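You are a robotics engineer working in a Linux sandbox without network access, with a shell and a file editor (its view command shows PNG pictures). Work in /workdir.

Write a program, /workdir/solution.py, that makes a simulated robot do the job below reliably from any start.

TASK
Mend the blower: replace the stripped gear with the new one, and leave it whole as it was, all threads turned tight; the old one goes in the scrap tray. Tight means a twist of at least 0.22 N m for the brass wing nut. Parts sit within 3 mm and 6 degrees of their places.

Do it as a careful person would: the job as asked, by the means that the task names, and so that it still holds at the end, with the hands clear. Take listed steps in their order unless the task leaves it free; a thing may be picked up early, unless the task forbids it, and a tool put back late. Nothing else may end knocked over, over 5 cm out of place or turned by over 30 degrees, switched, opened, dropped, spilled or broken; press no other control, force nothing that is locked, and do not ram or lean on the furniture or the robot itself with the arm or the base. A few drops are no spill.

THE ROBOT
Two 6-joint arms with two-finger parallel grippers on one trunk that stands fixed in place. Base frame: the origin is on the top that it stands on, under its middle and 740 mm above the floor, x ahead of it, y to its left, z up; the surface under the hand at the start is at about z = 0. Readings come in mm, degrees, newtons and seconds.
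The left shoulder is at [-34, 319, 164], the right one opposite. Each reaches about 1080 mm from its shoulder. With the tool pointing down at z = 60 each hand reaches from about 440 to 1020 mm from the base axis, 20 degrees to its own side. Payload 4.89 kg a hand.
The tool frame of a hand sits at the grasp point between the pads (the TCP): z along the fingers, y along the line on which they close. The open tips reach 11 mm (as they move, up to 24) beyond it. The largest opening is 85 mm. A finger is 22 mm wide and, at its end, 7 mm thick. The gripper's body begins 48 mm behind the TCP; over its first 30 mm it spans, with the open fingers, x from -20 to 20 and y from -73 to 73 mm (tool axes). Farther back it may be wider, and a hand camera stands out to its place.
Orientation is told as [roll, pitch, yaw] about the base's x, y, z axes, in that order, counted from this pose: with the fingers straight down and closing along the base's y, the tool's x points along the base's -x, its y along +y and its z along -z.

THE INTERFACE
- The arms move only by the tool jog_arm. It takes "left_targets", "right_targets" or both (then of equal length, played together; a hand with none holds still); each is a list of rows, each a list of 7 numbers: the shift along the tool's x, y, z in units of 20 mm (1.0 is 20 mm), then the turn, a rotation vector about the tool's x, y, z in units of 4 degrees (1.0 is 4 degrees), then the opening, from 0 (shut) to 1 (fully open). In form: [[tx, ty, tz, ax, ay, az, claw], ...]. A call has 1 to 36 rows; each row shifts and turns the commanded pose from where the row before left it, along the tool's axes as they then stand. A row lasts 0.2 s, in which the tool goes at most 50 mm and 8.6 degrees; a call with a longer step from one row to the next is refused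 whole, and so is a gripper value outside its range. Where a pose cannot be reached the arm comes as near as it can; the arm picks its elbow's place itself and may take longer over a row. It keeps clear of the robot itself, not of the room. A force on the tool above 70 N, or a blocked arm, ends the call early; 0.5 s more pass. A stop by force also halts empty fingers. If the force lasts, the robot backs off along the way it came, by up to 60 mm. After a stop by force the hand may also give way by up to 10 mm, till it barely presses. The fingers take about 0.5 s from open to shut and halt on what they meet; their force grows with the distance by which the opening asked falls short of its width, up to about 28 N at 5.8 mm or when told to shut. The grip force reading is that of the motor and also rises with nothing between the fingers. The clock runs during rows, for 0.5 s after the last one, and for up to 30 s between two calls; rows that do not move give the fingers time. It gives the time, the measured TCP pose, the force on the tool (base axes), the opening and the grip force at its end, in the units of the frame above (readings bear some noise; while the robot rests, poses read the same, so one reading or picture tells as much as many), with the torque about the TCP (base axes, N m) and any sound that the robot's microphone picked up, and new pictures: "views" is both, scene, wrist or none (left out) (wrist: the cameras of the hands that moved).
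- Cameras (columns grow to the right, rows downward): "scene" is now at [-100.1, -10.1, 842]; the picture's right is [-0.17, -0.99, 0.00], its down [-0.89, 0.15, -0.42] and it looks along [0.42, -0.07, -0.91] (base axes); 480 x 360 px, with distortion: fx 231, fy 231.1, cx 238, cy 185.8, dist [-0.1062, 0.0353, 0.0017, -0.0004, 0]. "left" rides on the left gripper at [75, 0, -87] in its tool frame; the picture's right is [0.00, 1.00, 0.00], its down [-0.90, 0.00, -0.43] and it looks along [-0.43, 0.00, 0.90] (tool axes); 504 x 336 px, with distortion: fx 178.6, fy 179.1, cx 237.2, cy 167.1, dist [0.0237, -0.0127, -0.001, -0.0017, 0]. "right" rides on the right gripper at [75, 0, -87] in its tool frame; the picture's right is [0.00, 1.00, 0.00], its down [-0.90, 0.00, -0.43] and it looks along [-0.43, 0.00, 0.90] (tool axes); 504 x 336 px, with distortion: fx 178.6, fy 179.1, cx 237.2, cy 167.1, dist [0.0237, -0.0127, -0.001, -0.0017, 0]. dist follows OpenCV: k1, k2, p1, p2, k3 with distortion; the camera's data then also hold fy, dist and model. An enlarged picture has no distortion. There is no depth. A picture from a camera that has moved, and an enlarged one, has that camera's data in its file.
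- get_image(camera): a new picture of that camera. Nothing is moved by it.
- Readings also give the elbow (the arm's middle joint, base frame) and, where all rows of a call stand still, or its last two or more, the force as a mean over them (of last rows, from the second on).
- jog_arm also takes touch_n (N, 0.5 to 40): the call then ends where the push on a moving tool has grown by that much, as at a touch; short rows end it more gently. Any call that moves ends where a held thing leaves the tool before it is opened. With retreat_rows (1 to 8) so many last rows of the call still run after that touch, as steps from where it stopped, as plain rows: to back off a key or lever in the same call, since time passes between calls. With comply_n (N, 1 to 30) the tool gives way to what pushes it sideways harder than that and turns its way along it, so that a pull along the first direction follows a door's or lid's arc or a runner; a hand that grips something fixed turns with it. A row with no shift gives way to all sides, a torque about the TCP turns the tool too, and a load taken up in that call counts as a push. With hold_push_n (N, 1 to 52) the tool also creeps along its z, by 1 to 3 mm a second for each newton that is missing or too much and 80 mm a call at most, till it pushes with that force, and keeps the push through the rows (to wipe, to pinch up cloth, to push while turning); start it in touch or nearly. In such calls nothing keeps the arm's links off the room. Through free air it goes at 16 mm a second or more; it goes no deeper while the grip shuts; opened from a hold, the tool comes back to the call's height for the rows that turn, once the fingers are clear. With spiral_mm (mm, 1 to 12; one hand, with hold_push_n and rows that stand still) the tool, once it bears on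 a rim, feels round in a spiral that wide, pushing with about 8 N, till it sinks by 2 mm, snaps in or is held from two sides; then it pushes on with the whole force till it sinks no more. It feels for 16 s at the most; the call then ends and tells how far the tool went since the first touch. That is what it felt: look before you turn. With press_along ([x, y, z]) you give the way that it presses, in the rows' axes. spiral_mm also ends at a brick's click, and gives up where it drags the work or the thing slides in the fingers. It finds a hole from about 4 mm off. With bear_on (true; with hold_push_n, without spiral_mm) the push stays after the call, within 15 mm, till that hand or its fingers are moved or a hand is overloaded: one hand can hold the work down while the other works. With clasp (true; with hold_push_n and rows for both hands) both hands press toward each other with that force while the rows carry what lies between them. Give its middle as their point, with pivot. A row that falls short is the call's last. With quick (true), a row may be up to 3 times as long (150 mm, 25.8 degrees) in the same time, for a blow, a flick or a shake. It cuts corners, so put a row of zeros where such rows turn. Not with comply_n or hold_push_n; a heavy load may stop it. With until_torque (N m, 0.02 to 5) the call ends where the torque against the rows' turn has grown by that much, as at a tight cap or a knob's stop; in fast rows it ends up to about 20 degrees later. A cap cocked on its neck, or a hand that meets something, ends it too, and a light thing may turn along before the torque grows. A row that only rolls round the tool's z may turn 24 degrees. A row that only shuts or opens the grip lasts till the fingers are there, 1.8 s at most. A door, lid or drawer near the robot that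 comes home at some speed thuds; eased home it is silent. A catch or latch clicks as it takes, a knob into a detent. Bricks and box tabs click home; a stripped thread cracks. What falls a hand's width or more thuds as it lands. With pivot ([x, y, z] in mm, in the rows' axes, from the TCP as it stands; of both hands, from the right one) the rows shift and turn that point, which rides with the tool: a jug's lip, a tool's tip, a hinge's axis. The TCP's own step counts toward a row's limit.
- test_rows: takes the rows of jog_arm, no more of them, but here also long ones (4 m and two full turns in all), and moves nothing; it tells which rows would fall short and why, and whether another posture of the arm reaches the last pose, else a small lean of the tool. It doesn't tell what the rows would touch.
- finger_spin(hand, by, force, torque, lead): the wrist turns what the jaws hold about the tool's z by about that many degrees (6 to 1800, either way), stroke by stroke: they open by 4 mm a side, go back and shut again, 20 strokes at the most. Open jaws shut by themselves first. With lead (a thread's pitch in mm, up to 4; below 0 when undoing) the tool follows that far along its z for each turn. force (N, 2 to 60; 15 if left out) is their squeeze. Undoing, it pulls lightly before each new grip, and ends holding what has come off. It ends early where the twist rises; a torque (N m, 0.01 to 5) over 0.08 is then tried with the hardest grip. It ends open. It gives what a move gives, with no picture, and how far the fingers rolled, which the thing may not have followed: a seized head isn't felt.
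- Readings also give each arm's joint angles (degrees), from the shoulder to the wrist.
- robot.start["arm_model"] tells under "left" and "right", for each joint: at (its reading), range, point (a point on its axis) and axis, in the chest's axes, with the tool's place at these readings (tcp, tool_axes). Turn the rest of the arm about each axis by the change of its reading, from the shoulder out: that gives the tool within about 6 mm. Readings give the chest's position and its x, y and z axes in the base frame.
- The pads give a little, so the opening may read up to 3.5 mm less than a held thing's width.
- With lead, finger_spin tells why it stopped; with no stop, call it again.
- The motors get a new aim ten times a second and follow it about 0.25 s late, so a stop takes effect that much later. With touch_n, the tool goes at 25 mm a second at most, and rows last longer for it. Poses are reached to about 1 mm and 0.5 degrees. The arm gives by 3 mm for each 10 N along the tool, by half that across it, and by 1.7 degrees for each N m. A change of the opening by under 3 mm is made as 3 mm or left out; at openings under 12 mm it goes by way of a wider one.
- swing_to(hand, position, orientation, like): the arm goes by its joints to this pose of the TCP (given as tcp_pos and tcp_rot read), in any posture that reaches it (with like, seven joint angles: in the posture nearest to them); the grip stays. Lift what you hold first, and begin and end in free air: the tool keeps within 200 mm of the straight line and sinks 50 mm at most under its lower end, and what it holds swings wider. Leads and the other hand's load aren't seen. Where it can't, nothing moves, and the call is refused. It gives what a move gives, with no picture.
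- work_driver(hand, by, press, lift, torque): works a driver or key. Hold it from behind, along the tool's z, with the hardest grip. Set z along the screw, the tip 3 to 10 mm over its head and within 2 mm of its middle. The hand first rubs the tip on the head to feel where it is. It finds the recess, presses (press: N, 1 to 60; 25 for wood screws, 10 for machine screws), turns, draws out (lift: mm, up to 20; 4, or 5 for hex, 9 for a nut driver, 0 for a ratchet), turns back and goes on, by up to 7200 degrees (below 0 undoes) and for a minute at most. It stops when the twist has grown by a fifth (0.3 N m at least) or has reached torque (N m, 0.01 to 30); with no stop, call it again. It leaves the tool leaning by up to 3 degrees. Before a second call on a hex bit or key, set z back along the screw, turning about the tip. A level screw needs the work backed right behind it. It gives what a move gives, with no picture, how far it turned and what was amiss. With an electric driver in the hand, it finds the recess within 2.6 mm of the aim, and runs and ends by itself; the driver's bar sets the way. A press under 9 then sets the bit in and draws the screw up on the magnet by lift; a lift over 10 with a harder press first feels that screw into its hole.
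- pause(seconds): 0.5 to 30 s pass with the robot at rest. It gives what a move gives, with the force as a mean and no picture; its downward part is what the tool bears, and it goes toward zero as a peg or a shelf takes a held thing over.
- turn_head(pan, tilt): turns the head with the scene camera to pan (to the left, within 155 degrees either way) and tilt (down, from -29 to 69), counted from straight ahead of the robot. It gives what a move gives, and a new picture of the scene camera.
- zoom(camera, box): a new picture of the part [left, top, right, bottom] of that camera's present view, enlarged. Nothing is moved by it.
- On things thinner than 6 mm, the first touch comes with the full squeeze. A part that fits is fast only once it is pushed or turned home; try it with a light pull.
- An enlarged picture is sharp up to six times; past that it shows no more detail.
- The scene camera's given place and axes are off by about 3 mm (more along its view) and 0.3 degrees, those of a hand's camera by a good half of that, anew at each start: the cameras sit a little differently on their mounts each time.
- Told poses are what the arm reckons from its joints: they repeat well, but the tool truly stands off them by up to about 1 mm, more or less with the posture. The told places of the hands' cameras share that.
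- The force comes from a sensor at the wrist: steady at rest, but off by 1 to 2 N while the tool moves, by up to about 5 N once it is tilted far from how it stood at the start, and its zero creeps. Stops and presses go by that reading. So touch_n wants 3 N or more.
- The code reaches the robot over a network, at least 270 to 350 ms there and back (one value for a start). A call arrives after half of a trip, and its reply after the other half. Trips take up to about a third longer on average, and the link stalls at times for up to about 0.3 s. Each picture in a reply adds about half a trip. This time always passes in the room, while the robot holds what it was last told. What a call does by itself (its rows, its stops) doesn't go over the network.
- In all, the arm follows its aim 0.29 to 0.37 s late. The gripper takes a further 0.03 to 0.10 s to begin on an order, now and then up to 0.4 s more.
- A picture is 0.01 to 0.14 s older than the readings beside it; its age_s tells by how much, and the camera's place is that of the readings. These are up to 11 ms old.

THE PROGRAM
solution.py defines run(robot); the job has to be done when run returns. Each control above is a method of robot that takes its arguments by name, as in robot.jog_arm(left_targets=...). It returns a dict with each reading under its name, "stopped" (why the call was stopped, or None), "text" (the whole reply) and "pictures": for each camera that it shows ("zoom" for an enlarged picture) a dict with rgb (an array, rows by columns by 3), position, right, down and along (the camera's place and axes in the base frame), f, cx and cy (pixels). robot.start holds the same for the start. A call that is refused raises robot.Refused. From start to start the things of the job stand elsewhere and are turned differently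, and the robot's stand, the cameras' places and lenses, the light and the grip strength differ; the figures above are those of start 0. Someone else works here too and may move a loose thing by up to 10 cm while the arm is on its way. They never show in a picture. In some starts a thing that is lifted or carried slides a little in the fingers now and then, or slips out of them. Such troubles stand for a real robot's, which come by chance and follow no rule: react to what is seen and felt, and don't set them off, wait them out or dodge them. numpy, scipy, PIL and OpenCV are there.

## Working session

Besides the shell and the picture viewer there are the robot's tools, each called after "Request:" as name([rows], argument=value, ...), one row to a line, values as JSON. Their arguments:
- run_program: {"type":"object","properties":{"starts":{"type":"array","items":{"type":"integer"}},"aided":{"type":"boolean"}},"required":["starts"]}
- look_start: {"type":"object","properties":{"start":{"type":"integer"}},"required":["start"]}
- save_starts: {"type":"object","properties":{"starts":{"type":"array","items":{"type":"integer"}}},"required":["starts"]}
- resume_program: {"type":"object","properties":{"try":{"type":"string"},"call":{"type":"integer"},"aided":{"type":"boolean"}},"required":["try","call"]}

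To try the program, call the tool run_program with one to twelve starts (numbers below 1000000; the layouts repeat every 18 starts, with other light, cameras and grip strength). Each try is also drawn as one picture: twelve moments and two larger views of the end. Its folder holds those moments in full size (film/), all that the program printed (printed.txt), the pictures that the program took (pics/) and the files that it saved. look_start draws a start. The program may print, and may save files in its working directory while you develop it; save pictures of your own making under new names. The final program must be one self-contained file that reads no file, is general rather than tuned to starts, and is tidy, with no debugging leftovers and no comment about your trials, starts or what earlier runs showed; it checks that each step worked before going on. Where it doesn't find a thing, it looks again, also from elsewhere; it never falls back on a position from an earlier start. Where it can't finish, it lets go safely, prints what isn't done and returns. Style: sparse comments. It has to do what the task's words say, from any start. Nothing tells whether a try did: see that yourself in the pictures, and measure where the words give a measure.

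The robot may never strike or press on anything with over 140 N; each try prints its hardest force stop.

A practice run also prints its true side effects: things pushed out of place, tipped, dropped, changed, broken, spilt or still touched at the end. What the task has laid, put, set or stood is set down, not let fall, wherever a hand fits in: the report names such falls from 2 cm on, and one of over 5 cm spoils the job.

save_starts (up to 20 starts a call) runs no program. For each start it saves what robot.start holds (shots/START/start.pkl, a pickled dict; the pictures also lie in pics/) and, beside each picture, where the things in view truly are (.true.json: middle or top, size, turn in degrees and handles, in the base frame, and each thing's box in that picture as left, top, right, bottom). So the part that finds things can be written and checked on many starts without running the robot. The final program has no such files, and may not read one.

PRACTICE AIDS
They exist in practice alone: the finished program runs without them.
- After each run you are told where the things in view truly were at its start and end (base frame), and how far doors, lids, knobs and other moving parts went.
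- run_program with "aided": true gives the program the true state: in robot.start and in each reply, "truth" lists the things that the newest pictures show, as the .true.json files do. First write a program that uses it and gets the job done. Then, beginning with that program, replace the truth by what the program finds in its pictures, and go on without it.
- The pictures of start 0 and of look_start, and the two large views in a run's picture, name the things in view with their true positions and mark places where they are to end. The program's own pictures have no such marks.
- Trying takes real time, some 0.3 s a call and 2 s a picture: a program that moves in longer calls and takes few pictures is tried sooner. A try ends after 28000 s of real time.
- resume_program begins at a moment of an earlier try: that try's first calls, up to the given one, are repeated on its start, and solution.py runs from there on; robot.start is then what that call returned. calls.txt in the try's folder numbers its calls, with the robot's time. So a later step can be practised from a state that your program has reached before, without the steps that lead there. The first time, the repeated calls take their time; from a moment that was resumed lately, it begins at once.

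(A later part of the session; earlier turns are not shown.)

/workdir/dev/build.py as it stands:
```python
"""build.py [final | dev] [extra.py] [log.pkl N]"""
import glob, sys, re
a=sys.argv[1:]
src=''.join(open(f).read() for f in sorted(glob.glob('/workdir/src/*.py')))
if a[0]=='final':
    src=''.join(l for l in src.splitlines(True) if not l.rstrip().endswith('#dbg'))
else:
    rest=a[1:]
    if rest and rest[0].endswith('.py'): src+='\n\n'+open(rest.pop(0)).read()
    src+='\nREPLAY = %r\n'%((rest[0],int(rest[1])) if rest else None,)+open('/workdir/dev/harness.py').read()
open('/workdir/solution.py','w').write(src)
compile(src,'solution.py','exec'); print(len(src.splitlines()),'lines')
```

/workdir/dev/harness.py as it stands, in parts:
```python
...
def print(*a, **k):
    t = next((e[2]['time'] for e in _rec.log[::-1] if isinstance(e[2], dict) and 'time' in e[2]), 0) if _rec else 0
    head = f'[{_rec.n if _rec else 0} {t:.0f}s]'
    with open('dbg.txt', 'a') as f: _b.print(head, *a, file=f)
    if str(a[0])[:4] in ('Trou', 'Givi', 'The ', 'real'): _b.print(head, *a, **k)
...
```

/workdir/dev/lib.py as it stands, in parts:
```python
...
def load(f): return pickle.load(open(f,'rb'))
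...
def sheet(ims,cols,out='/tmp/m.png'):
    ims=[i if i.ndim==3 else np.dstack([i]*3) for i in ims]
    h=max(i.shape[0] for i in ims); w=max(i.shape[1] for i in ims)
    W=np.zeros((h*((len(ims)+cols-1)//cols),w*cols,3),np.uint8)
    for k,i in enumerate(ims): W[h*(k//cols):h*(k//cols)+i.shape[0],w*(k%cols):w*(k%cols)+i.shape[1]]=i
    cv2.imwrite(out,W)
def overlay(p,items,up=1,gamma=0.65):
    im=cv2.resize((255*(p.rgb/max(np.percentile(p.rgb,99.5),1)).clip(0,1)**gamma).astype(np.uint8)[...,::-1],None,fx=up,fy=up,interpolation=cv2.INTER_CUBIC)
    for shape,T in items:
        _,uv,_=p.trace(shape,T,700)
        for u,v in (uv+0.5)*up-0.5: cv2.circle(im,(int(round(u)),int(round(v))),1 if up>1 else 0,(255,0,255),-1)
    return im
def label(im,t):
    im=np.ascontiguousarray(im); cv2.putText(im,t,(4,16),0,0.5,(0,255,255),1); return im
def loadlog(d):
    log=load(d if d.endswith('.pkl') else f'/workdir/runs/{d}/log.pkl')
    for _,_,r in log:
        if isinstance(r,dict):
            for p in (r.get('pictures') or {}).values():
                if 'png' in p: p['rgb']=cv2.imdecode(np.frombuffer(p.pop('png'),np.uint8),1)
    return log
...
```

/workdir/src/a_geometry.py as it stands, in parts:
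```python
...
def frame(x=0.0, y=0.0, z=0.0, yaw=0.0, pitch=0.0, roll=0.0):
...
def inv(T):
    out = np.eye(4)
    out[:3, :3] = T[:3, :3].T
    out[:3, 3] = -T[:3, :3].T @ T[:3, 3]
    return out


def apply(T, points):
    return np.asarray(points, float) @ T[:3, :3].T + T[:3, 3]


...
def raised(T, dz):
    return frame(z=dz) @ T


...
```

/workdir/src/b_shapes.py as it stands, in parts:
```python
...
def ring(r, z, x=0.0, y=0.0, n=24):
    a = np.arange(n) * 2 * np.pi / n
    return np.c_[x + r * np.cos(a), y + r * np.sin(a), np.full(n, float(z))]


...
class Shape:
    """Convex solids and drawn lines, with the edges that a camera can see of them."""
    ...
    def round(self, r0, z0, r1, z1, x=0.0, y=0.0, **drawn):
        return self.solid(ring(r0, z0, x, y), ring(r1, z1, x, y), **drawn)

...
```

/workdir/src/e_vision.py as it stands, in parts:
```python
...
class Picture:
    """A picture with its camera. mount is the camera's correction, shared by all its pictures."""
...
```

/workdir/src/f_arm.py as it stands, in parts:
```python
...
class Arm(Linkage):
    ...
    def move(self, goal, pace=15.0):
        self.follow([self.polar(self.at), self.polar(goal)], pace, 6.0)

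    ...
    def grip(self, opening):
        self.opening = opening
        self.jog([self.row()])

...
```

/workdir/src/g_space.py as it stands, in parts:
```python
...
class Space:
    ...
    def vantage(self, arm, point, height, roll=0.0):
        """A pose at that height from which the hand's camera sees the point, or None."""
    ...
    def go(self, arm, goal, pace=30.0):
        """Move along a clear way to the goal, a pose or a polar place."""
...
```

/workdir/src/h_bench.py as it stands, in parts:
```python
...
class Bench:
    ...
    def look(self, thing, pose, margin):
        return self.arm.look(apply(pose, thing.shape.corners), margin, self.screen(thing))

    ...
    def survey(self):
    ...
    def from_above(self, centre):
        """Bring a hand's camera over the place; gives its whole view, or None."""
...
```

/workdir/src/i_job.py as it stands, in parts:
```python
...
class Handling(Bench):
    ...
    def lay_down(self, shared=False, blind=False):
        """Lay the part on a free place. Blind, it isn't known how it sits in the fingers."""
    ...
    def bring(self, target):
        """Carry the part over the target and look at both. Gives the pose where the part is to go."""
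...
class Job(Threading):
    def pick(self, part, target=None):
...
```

```bash
cd /workdir/dev && cat > /tmp/v.py <<'EOF'
from lib import *
L=loadlog('016_start214')
ims=[]
for n in range(30,48):
    r=L[n][2]
    if isinstance(r,dict) and r.get('pictures'):
        for k,p in r['pictures'].items():
            ims.append(label(overlay(Picture(p),[]),f'{n} {k}'))
    if n<34: print(n,L[n][0],len(str(L[n][1])),r['text'][:600].replace('\n',' | '))
sheet(ims[:9],3)
EOF
cp /tmp/v.py v.py; python v.py
```

```text
30 jog_arm 426 time: 55.8 | left_tcp_pos: [251.2, -249.1, 171.5] | left_tcp_rot: [-0.4, 2.9, -35.2] | left_ft_force: [0.0, -0.5, -0.8] | left_moment: [0.09, 0.03, 0.0] | left_finger_gap: 19.9 | left_gripper_force: 34.0 | left_joint angles: [62.3, 30.5, 0.0, 76.2, 104.3, 88.3, 27.1] | left_elbow: [153.8, 224.9, 530.0] | right_tcp_pos: [36.3, -254.9, 684.7] | right_tcp_rot: [-0.2, -0.2, 45.0] | right_ft_force: [0.3, 0.1, 0.4] | right_moment: [0.01, 0.03, 0.0] | right_finger_gap: 85.1 | right_gripper_force: 0.0 | right_joint angles: [45.3, -20.2, 0.0, 42.2, 22.2, 90.2, 0.3] | right_elbow: [-48.0, -518.9, 562.9] | left joints allow a turn about 
31 jog_arm 493 time: 57.7 | left_tcp_pos: [251.2, -248.8, 235.8] | left_tcp_rot: [-0.4, 2.8, -35.2] | left_ft_force: [-0.7, 0.6, 0.3] | left_moment: [-0.09, -0.1, -0.02] | left_finger_gap: 0.0 | left_gripper_force: 27.8 | left_joint angles: [62.4, 28.5, 0.0, 69.7, 95.9, 88.4, 27.2] | left_elbow: [147.9, 237.0, 538.1] | right_tcp_pos: [36.3, -254.9, 684.7] | right_tcp_rot: [-0.2, -0.2, 45.0] | right_ft_force: [0.3, -0.1, 0.6] | right_moment: [0.04, 0.04, -0.02] | right_finger_gap: 85.1 | right_gripper_force: 0.1 | right_joint angles: [45.3, -20.2, 0.0, 42.2, 22.2, 90.2, 0.3] | right_elbow: [-48.0, -518.9, 562.9] | left joints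 allow a turn abo
32 jog_arm 71 time: 59.1 | left_tcp_pos: [251.1, -248.8, 236.1] | left_tcp_rot: [-0.4, 2.8, -35.2] | left_ft_force: [-0.6, 0.6, 0.2] | left_mean force: [-0.61, 0.4, 0.35] | left_moment: [-0.07, -0.09, 0.0] | left_finger_gap: 10.1 | left_gripper_force: 0.0 | left_joint angles: [62.4, 28.5, 0.0, 69.6, 95.8, 88.4, 27.1] | left_elbow: [147.9, 237.0, 538.1] | right_tcp_pos: [36.3, -254.9, 684.7] | right_tcp_rot: [-0.2, -0.2, 45.0] | right_ft_force: [-0.1, -0.1, 0.4] | right_mean force: [0.12, 0.02, 0.43] | right_moment: [0.04, -0.01, -0.01] | right_finger_gap: 85.1 | right_gripper_force: 0.1 | right_joint angles: [45.3, -20.2, 0.0, 42.2, 22.2, 9
33 test_rows 285 every row is in reach
```

View /tmp/m.png

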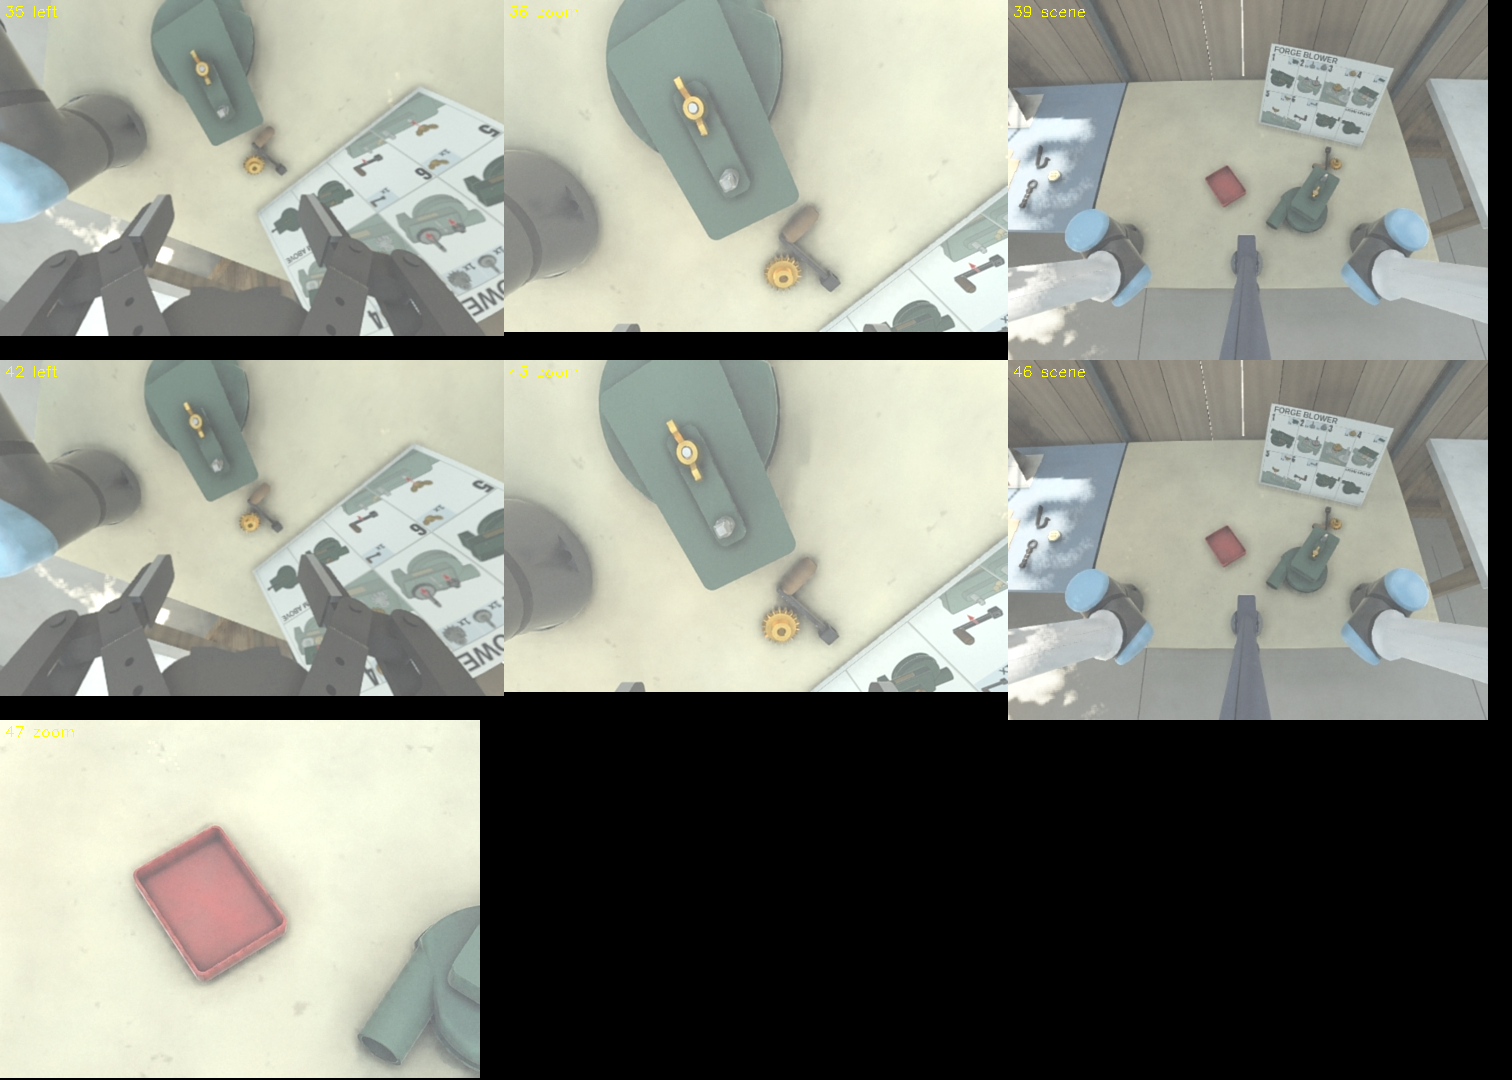

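```bash
cd /workdir && cat > dev/x_drop.py <<'EOF'
def run(robot):
    import pickle
    job = Job(robot)
    rng = np.random.default_rng(int(abs(robot.start['pictures']['scene']['rgb'].astype(np.int64).sum())) % 100000)
    recs = []
    def truth(reply, part):
        for t in reply.get('truth', []):
            if part.name in t['name']: return t
    def drop(part):
        arm = job.arm
        at = arm.at
        kind = rng.random()
        if kind < 0.5:
            T = frame(*rng.normal(0, 2.0, 2), rng.uniform(-8 if part.draw > 50 else -45, 10)) @ at
        else:
            a = rng.uniform(0, 2 * np.pi); r = rng.uniform(10, 90)
            T = frame(r * np.cos(a), r * np.sin(a), rng.uniform(0, 30)) @ at
        job.space.go(arm, T)
        last = arm.at @ arm.hold
        arm.held = None
        arm.grip(part.width + 6)
        part.pose = None
        arm.move(raised(arm.at, max(5, 240 - arm.at[2, 3])))
        rec = dict(name=part.name, last=last, arm=arm.name, mount=arm.camera.mount.copy(), views=[],
                   things={t.name: t.pose for t in job.things}, parts={p.name: l for p, l in job.blower.parts.items()})
        centre = apply(last, part.middle)[:2]
        whole = job.from_above(centre)
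        t = truth(job.link.readings, part) or truth(robot.log[-1][2], part)
        arm = job.arm
        area = np.vstack([ring(128 + part.radius, z, *centre, n=8) for z in (0, 20)])
        p = arm.look(area, 0, Shape()); rec['views'].append((robot.n, arm.at, arm.gap))
        t = truth(robot.log[-1][2], part) or t
        rec['truth'] = t
        print('Trouble drop', part.name, np.round((inv(job.blower.pose) @ last)[:3, 3]), '->', t and np.round(apply(inv(job.blower.pose), t.get('centre') or t.get('top'))))
        if t:
            c = np.array(t.get('centre') or t.get('top'), float)
            for roll in (-80, 80):
                pose = job.space.vantage(arm, c, 200, roll)
                if pose is not None:
                    job.space.go(arm, pose)
                    p = arm.look(np.vstack([ring(part.radius + 30, c[2] + z, *c[:2], n=8) for z in (-15, 15)]), 0, Shape())
                    rec['views'].append((robot.n, arm.at, arm.gap))
            part.pose = frame(*c, t.get('yaw', 0)) @ frame(*-part.middle)
        recs.append(rec); pickle.dump(recs, open('drops.pkl', 'wb'))
    try:
        job.survey()
        for part in (job.crank, job.nut, job.cover, job.old, job.new):
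            job.pick(part, job.blower if part is job.new else None)
            if part is job.cover and rng.random() < 0.6:
                job.lay_down(); continue
            if part is job.new: job.bring(job.blower)
            drop(part)
    except Stuck as e:
        print('Giving up', e)
EOF
python dev/build.py dev dev/x_drop.py
```

```text
1741 lines
```

Request:
run_program(starts=[0,1,2,3,5,6,8,9,10,11,12,13], aided=true)

```text
start 0: the program ran to its end; ended at 259 s after 111 calls; force stops 0; side effects: blower cover is still touched; picture: runs/017_start0/film.png
truly, at the start (base frame, mm): blower housing middle [225.0, -198.0, 58.0], turned -84.0 degrees; new gear middle [290.0, -424.0, 13.0], turned -108.0 degrees; crank wheel middle [226.0, -274.0, 97.0], turned -84.0 degrees; gear cover middle [222.0, -237.0, 92.0], turned -84.0 degrees; hand crank middle [230.0, -317.0, 153.0], turned -84.0 degrees; brass wing nut middle [221.0, -217.0, 113.0], turned -84.0 degrees; scrap tray top [327.0, 320.0, 4.0], turned -90.0 degrees; leaflet middle [598.0, -369.0, 133.0], turned -86.0 degrees
truly, at the end (base frame, mm): blower housing middle [225.0, -198.0, 58.0], turned -84.0 degrees; new gear middle [290.0, -424.0, 13.0], turned -108.0 degrees; crank wheel middle [226.0, -274.0, 97.0], turned -85.0 degrees; gear cover middle [223.0, -237.0, 100.0], turned -84.0 degrees; hand crank middle [173.0, -346.0, 28.0], turned -6.0 degrees; brass wing nut middle [221.0, -217.0, 120.0], turned -62.0 degrees; scrap tray top [327.0, 320.0, 4.0], turned -90.0 degrees; leaflet middle [598.0, -369.0, 133.0], turned -86.0 degrees
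[40 73s] Trouble drop crank [ 34. -14. 237.] -> [58. -0. 97.]
[97 230s] Trouble drop wing nut [  0.  -0. 185.] -> [  1.  -0. 120.]
[111 259s] Giving up the cover does not come off
[111 259s] real 610 cpu 16

start 1: the program ran to its end; ended at 376 s after 183 calls; force stops 0; side effects: blower idler is still touched; picture: runs/017_start1/film.png
truly, at the start (base frame, mm): blower housing middle [307.0, -86.0, 58.0], turned -46.0 degrees; new gear middle [419.0, -315.0, 13.0], turned -43.0 degrees; crank wheel middle [355.0, -145.0, 97.0], turned -46.0 degrees; gear cover middle [329.0, -118.0, 92.0], turned -46.0 degrees; hand crank middle [385.0, -176.0, 153.0], turned -46.0 degrees; brass wing nut middle [315.0, -103.0, 113.0], turned -46.0 degrees; scrap tray top [108.0, 77.0, 4.0], turned -48.0 degrees; leaflet middle [581.0, -25.0, 133.0], turned -41.0 degrees
truly, at the end (base frame, mm): blower housing middle [307.0, -86.0, 58.0], turned -46.0 degrees; fan pinion middle [289.0, -76.0, 67.0], turned -45.0 degrees; new gear middle [500.0, -220.0, 97.0], turned -70.0 degrees; crank wheel middle [355.0, -145.0, 97.0], turned -46.0 degrees; gear cover middle [100.0, -180.0, 10.0], turned -60.0 degrees; hand crank middle [570.0, -271.0, 11.0], turned 118.0 degrees; brass wing nut middle [74.0, -136.0, 18.0], turned 116.0 degrees; stripped gear middle [329.0, -79.0, 76.0], turned -40.0 degrees; scrap tray top [108.0, 77.0, 4.0], turned -48.0 degrees; leaflet middle [581.0, -25.0, 133.0], turned -41.0 degrees
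[44 71s] Trouble drop crank [ 56.  -0. 216.] -> [57.  1. 97.]
[105 231s] Trouble drop wing nut [-26.   1. 216.] -> [-32.   0. 100.]
[147 307s] Trouble drop stripped gear [  1.   4. 137.] -> [-8. 27. 76.]
[183 375s] Giving up the blower is out of reach
[183 375s] real 774 cpu 32

start 2: the program ran to its end; ended at 374 s after 178 calls; force stops 0; side effects: blower idler is still touched; picture: runs/017_start2/film.png
truly, at the start (base frame, mm): blower housing middle [378.0, 157.0, 58.0], turned -143.0 degrees; new gear middle [259.0, -270.0, 13.0], turned -100.0 degrees; crank wheel middle [313.0, 117.0, 97.0], turned -143.0 degrees; gear cover middle [343.0, 140.0, 92.0], turned -143.0 degrees; hand crank middle [278.0, 92.0, 153.0], turned -143.0 degrees; brass wing nut middle [359.0, 152.0, 113.0], turned -143.0 degrees; scrap tray top [327.0, 420.0, 4.0], turned -90.0 degrees; leaflet middle [619.0, -315.0, 133.0], turned -86.0 degrees; scrap tray middle [327.0, 420.0, 12.0], turned -90.0 degrees
truly, at the end (base frame, mm): blower housing middle [378.0, 157.0, 58.0], turned -143.0 degrees; fan pinion middle [389.0, 174.0, 67.0], turned -143.0 degrees; new gear middle [399.0, -80.0, 98.0], turned -100.0 degrees; crank wheel middle [313.0, 117.0, 97.0], turned -143.0 degrees; gear cover middle [601.0, 40.0, 10.0], turned -150.0 degrees; hand crank middle [134.0, 21.0, 28.0], turned -15.0 degrees; brass wing nut middle [349.0, 271.0, 11.0], turned 87.0 degrees; stripped gear middle [336.0, 116.0, 82.0], turned 70.0 degrees; scrap tray top [327.0, 420.0, 4.0], turned -90.0 degrees; leaflet middle [619.0, -315.0, 133.0], turned -86.0 degrees
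[42 72s] Trouble drop crank [ 54.  -0. 217.] -> [54. -0. 97.]
[101 224s] Trouble drop wing nut [  1.  -6. 172.] -> [ -65. -100.   11.]
[142 301s] Trouble drop stripped gear [  4.  -0. 136.] -> [40. 15. 82.]
[178 373s] Giving up the blower is out of reach
[178 373s] real 756 cpu 34

start 3: the program ran to its end; ended at 422 s after 188 calls; force stops 0; side effects: blower idler is still touched; blower idler worn was dropped, not set down; picture: runs/017_start3/film.png
truly, at the start (base frame, mm): blower housing middle [179.0, 20.0, 58.0], turned -87.0 degrees; new gear middle [226.0, -452.0, 13.0], turned -96.0 degrees; gear cover middle [175.0, -18.0, 92.0], turned -87.0 degrees; hand crank middle [179.0, -99.0, 153.0], turned -87.0 degrees; brass wing nut middle [174.0, 2.0, 113.0], turned -87.0 degrees; scrap tray top [227.0, 320.0, 4.0], turned -90.0 degrees; leaflet middle [437.0, -381.0, 133.0], turned -93.0 degrees
truly, at the end (base frame, mm): blower housing middle [179.0, 20.0, 58.0], turned -87.0 degrees; fan pinion middle [171.0, 39.0, 67.0], turned -87.0 degrees; new gear middle [578.0, 121.0, 98.0], turned -10.0 degrees; crank wheel middle [177.0, -55.0, 97.0], turned -87.0 degrees; gear cover middle [439.0, 20.0, 10.0], turned -30.0 degrees; hand crank middle [272.0, -155.0, 28.0], turned -80.0 degrees; brass wing nut middle [373.0, 50.0, 15.0], turned 157.0 degrees; stripped gear middle [300.0, 54.0, 13.0], turned -117.0 degrees; scrap tray top [227.0, 320.0, 4.0], turned -90.0 degrees; scrap tray middle [227.0, 320.0, 12.0], turned -90.0 degrees
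[41 72s] Trouble drop crank [ 94.  13. 226.] -> [56. -0. 97.]
[104 246s] Trouble drop wing nut [ -4.  -0. 182.] -> [-53.  -6.  97.]
[147 333s] Trouble drop stripped gear [-13.  65. 142.] -> [-46. 128.  12.]
[188 422s] Giving up the blower is out of reach
[188 422s] real 840 cpu 34

start 5: the program ran to its end; ended at 223 s after 103 calls; force stops 0; side effects: none; picture: runs/017_start5/film.png
truly, at the start (base frame, mm): blower housing middle [207.0, 125.0, 58.0], turned -67.0 degrees; new gear middle [272.0, -359.0, 13.0], turned -93.0 degrees; gear cover middle [216.0, 87.0, 92.0], turned -67.0 degrees; hand crank middle [248.0, 13.0, 153.0], turned -67.0 degrees; brass wing nut middle [208.0, 105.0, 113.0], turned -67.0 degrees; scrap tray top [277.0, 370.0, 4.0], turned -90.0 degrees; leaflet middle [575.0, -353.0, 133.0], turned -94.0 degrees
truly, at the end (base frame, mm): blower housing middle [207.0, 125.0, 58.0], turned -67.0 degrees; new gear middle [272.0, -359.0, 13.0], turned -93.0 degrees; crank wheel middle [231.0, 53.0, 97.0], turned -67.0 degrees; gear cover middle [216.0, 87.0, 92.0], turned -67.0 degrees; hand crank middle [353.0, -83.0, 11.0], turned 144.0 degrees; brass wing nut middle [220.0, 95.0, 118.0], turned -42.0 degrees; scrap tray top [277.0, 370.0, 4.0], turned -90.0 degrees; scrap tray middle [277.0, 370.0, 12.0], turned -90.0 degrees
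[41 68s] Trouble drop crank [ 58.  -1. 171.] -> [57. -0. 97.]
[97 212s] Trouble drop wing nut [  4.   3. 154.] -> [ 14.   6. 118.]
[103 222s] Giving up the cover is out of reach
[103 222s] real 518 cpu 15

start 6: the program ran to its end; ended at 432 s after 200 calls; force stops 0; side effects: blower idler is still touched; picture: runs/017_start6/film.png
truly, at the start (base frame, mm): blower housing middle [483.0, 159.0, 58.0], turned -150.0 degrees; new gear middle [166.0, -286.0, 13.0], turned -100.0 degrees; crank wheel middle [414.0, 127.0, 97.0], turned -150.0 degrees; gear cover middle [447.0, 145.0, 92.0], turned -150.0 degrees; hand crank middle [377.0, 106.0, 153.0], turned -150.0 degrees; brass wing nut middle [464.0, 155.0, 113.0], turned -150.0 degrees; scrap tray top [327.0, 420.0, 4.0], turned -90.0 degrees; leaflet middle [630.0, -259.0, 133.0], turned -92.0 degrees
truly, at the end (base frame, mm): blower housing middle [483.0, 158.0, 58.0], turned -150.0 degrees; fan pinion middle [497.0, 174.0, 67.0], turned -150.0 degrees; new gear middle [379.0, -59.0, 98.0], turned -29.0 degrees; crank wheel middle [414.0, 127.0, 97.0], turned -150.0 degrees; gear cover middle [179.0, 201.0, 10.0], turned -120.0 degrees; hand crank middle [496.0, -35.0, 11.0], turned -22.0 degrees; brass wing nut middle [439.0, 58.0, 8.0], turned -103.0 degrees; stripped gear middle [451.0, 140.0, 89.0], turned -2.0 degrees; scrap tray top [327.0, 420.0, 4.0], turned -90.0 degrees; leaflet middle [632.0, -261.0, 133.0], turned -93.0 degrees
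[41 71s] Trouble drop crank [ -5.   6. 222.] -> [57. -1. 97.]
[109 253s] Trouble drop wing nut [  0.   0. 151.] -> [69. 71.  8.]
[154 337s] Trouble drop stripped gear [ 30.   2. 161.] -> [18.  5. 89.]
[200 432s] Giving up the blower is out of reach
[200 432s] real 842 cpu 32

start 8: the program ran to its end; ended at 247 s after 110 calls; force stops 0; side effects: none; picture: runs/017_start8/film.png
truly, at the start (base frame, mm): blower housing middle [350.0, 173.0, 58.0], turned -110.0 degrees; new gear middle [360.0, -306.0, 13.0], turned -92.0 degrees; crank wheel middle [317.0, 104.0, 97.0], turned -110.0 degrees; gear cover middle [330.0, 140.0, 92.0], turned -110.0 degrees; hand crank middle [303.0, 64.0, 153.0], turned -110.0 degrees; brass wing nut middle [337.0, 158.0, 113.0], turned -110.0 degrees; scrap tray top [277.0, 470.0, 4.0], turned -90.0 degrees; leaflet middle [632.0, -206.0, 133.0], turned -90.0 degrees
truly, at the end (base frame, mm): blower housing middle [350.0, 173.0, 58.0], turned -110.0 degrees; new gear middle [360.0, -306.0, 13.0], turned -92.0 degrees; crank wheel middle [317.0, 104.0, 97.0], turned -110.0 degrees; gear cover middle [330.0, 140.0, 92.0], turned -110.0 degrees; hand crank middle [337.0, -12.0, 11.0], turned 152.0 degrees; brass wing nut middle [357.0, 123.0, 94.0], turned 63.0 degrees; scrap tray top [277.0, 470.0, 4.0], turned -90.0 degrees; scrap tray middle [277.0, 470.0, 12.0], turned -90.0 degrees; leaflet middle [632.0, -206.0, 133.0], turned -90.0 degrees
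[39 69s] Trouble drop crank [ 74.  -2. 218.] -> [58.  0. 97.]
[104 235s] Trouble drop wing nut [  5.   1. 151.] -> [26. 31. 94.]
[110 246s] Giving up the cover is out of reach
[110 246s] real 594 cpu 16

start 9: the program ran to its end; ended at 236 s after 98 calls; force stops 0; side effects: none; picture: runs/017_start9/film.png
truly, at the start (base frame, mm): blower housing middle [320.0, -241.0, 58.0], turned -135.0 degrees; new gear middle [202.0, -371.0, 13.0], turned -96.0 degrees; crank wheel middle [262.0, -290.0, 97.0], turned -135.0 degrees; gear cover middle [289.0, -263.0, 92.0], turned -135.0 degrees; hand crank middle [232.0, -321.0, 153.0], turned -135.0 degrees; brass wing nut middle [303.0, -249.0, 113.0], turned -135.0 degrees; scrap tray top [277.0, 270.0, 4.0], turned -90.0 degrees; leaflet middle [607.0, -373.0, 133.0], turned -83.0 degrees
truly, at the end (base frame, mm): blower housing middle [320.0, -241.0, 58.0], turned -135.0 degrees; new gear middle [202.0, -371.0, 13.0], turned -96.0 degrees; crank wheel middle [262.0, -290.0, 97.0], turned -135.0 degrees; gear cover middle [288.0, -263.0, 92.0], turned -135.0 degrees; hand crank middle [274.0, -338.0, 112.0], turned -146.0 degrees; brass wing nut middle [318.0, -271.0, 97.0], turned -5.0 degrees; scrap tray top [277.0, 270.0, 4.0], turned -90.0 degrees; leaflet middle [607.0, -373.0, 133.0], turned -83.0 degrees
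[39 72s] Trouble drop crank [ 38.  45. 212.] -> [57. -1. 97.]
[92 224s] Trouble drop wing nut [ 22.  28. 196.] -> [ 4. 24. 97.]
[98 236s] Giving up the cover is out of reach
[98 236s] real 578 cpu 17

start 10: the program ran to its end; ended at 211 s after 92 calls; force stops 0; side effects: none; picture: runs/017_start10/film.png
truly, at the start (base frame, mm): blower housing middle [223.0, 28.0, 58.0], turned -87.0 degrees; gear cover middle [219.0, -11.0, 92.0], turned -87.0 degrees; hand crank middle [223.0, -91.0, 153.0], turned -87.0 degrees; brass wing nut middle [217.0, 9.0, 113.0], turned -87.0 degrees; scrap tray top [177.0, 270.0, 4.0], turned -90.0 degrees; leaflet middle [441.0, -450.0, 133.0], turned -92.0 degrees
truly, at the end (base frame, mm): blower housing middle [223.0, 28.0, 58.0], turned -87.0 degrees; new gear middle [262.0, -504.0, 13.0], turned -90.0 degrees; crank wheel middle [221.0, -48.0, 97.0], turned -87.0 degrees; gear cover middle [219.0, -11.0, 92.0], turned -87.0 degrees; hand crank middle [342.0, -32.0, 11.0], turned -135.0 degrees; brass wing nut middle [217.0, 9.0, 120.0], turned -51.0 degrees; scrap tray top [177.0, 270.0, 4.0], turned -90.0 degrees; scrap tray middle [177.0, 270.0, 12.0], turned -90.0 degrees
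[43 72s] Trouble drop crank [-13.  49. 212.] -> [58.  1. 97.]
[92 211s] Giving up the wing nut has slipped out
[92 211s] real 532 cpu 15

start 11: the program ran to its end; ended at 243 s after 110 calls; force stops 0; side effects: blower crank is still touched; picture: runs/017_start11/film.png
truly, at the start (base frame, mm): blower housing middle [262.0, -263.0, 58.0], turned -107.0 degrees; new gear middle [304.0, -390.0, 13.0], turned -70.0 degrees; crank wheel middle [233.0, -334.0, 97.0], turned -107.0 degrees; gear cover middle [244.0, -298.0, 92.0], turned -107.0 degrees; hand crank middle [221.0, -375.0, 153.0], turned -107.0 degrees; brass wing nut middle [250.0, -279.0, 113.0], turned -107.0 degrees; scrap tray top [204.0, 21.0, 4.0], turned -106.0 degrees; leaflet middle [593.0, -47.0, 133.0], turned -34.0 degrees; scrap tray middle [204.0, 21.0, 12.0], turned -106.0 degrees
truly, at the end (base frame, mm): blower housing middle [262.0, -263.0, 58.0], turned -107.0 degrees; new gear middle [304.0, -390.0, 13.0], turned -70.0 degrees; crank wheel middle [233.0, -334.0, 97.0], turned -107.0 degrees; gear cover middle [244.0, -298.0, 92.0], turned -107.0 degrees; hand crank middle [213.0, -309.0, 114.0], turned -107.0 degrees; brass wing nut middle [245.0, -237.0, 97.0], turned -69.0 degrees; scrap tray top [204.0, 21.0, 4.0], turned -106.0 degrees; scrap tray middle [204.0, 21.0, 12.0], turned -106.0 degrees; leaflet middle [593.0, -47.0, 133.0], turned -34.0 degrees
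[40 71s] Trouble drop crank [ -3. -24. 233.] -> [57. -1. 97.]
[97 218s] Trouble drop wing nut [-39. -17. 197.] -> [-39. -17.  97.]
[110 243s] Giving up the blower is not where it was
[110 243s] real 560 cpu 17

start 12: the program ran to its end; ended at 379 s after 173 calls; force stops 0; side effects: blower idler is still touched; blower idler worn was dropped, not set down; picture: runs/017_start12/film.png
truly, at the start (base frame, mm): blower housing middle [202.0, -135.0, 58.0], turned -55.0 degrees; new gear middle [296.0, -378.0, 13.0], turned -104.0 degrees; crank wheel middle [240.0, -201.0, 97.0], turned -55.0 degrees; gear cover middle [218.0, -170.0, 92.0], turned -55.0 degrees; hand crank middle [265.0, -236.0, 153.0], turned -55.0 degrees; brass wing nut middle [207.0, -154.0, 113.0], turned -55.0 degrees; scrap tray top [277.0, 270.0, 4.0], turned -90.0 degrees; leaflet middle [522.0, -412.0, 133.0], turned -82.0 degrees
truly, at the end (base frame, mm): blower housing middle [202.0, -135.0, 58.0], turned -55.0 degrees; fan pinion middle [185.0, -123.0, 67.0], turned -55.0 degrees; new gear middle [482.0, 180.0, 98.0], turned -76.0 degrees; crank wheel middle [240.0, -201.0, 97.0], turned -55.0 degrees; gear cover middle [540.0, -21.0, 10.0], turned -29.0 degrees; hand crank middle [345.0, -277.0, 11.0], turned -29.0 degrees; brass wing nut middle [338.0, -14.0, 8.0], turned -127.0 degrees; stripped gear middle [97.0, -203.0, 13.0], turned -47.0 degrees; scrap tray top [277.0, 270.0, 4.0], turned -90.0 degrees; scrap tray middle [277.0, 270.0, 12.0], turned -90.0 degrees
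[40 69s] Trouble drop crank [ 57.  -5. 194.] -> [58.  0. 97.]
[97 224s] Trouble drop wing nut [ -2.   3. 161.] -> [-38. 188.   9.]
[139 301s] Trouble drop stripped gear [-24. -66. 157.] -> [ -23. -118.   13.]
[173 378s] Giving up the blower is out of reach
[173 378s] real 756 cpu 35

start 13: the program ran to its end; ended at 367 s after 171 calls; force stops 0; side effects: none; picture: runs/017_start13/film.png
truly, at the start (base frame, mm): blower housing middle [275.0, 140.0, 58.0], turned -118.0 degrees; new gear middle [168.0, -340.0, 13.0], turned -97.0 degrees; crank wheel middle [233.0, 77.0, 97.0], turned -118.0 degrees; gear cover middle [251.0, 110.0, 92.0], turned -118.0 degrees; hand crank middle [213.0, 39.0, 153.0], turned -118.0 degrees; brass wing nut middle [260.0, 127.0, 113.0], turned -118.0 degrees; scrap tray top [277.0, 420.0, 4.0], turned -90.0 degrees; scrap tray middle [277.0, 420.0, 12.0], turned -90.0 degrees; leaflet middle [621.0, -185.0, 133.0], turned -91.0 degrees
truly, at the end (base frame, mm): blower housing middle [275.0, 140.0, 58.0], turned -118.0 degrees; new gear middle [168.0, -340.0, 13.0], turned -97.0 degrees; crank wheel middle [233.0, 77.0, 97.0], turned -118.0 degrees; gear cover middle [580.0, 220.0, 10.0], turned -150.0 degrees; brass wing nut middle [139.0, 280.0, 8.0], turned 64.0 degrees; scrap tray top [277.0, 420.0, 4.0], turned -90.0 degrees
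[43 74s] Trouble drop crank [ 50. -47. 212.] -> [58.  0. 97.]
[102 229s] Trouble drop wing nut [ -2.  -4. 185.] -> [ -76. -179.    8.]
[148 318s] Trouble drop stripped gear [-56.  42. 157.] -> [-55.  43.  95.]
[171 366s] Giving up the left hand did not arrive: it fell short
[171 366s] real 735 cpu 31
```

```bash
cd /workdir/dev && cat > v.py <<'EOF'
from lib import *
import os
want=sys.argv[1]; ims=[]
for d in sorted(glob.glob('../runs/017_*')):
    if not os.path.exists(d+'/drops.pkl'): continue
    L=loadlog(d+'/log.pkl')
    for rec in load(d+'/drops.pkl'):
        if want in rec['name']:
            n=rec['views'][min(int(sys.argv[2]),len(rec['views'])-1)][0]
            ims.append(label(overlay(Picture(L[n][2]['pictures']['zoom']),[]),d[8:]+' '+rec['name']))
sheet(ims,4,sys.argv[3])
EOF
python v.py crank 0 /tmp/m.png; python v.py nut 1 /tmp/m2.png;  python v.py gear 1 /tmp/m3.png
```

```text
(no output)
```

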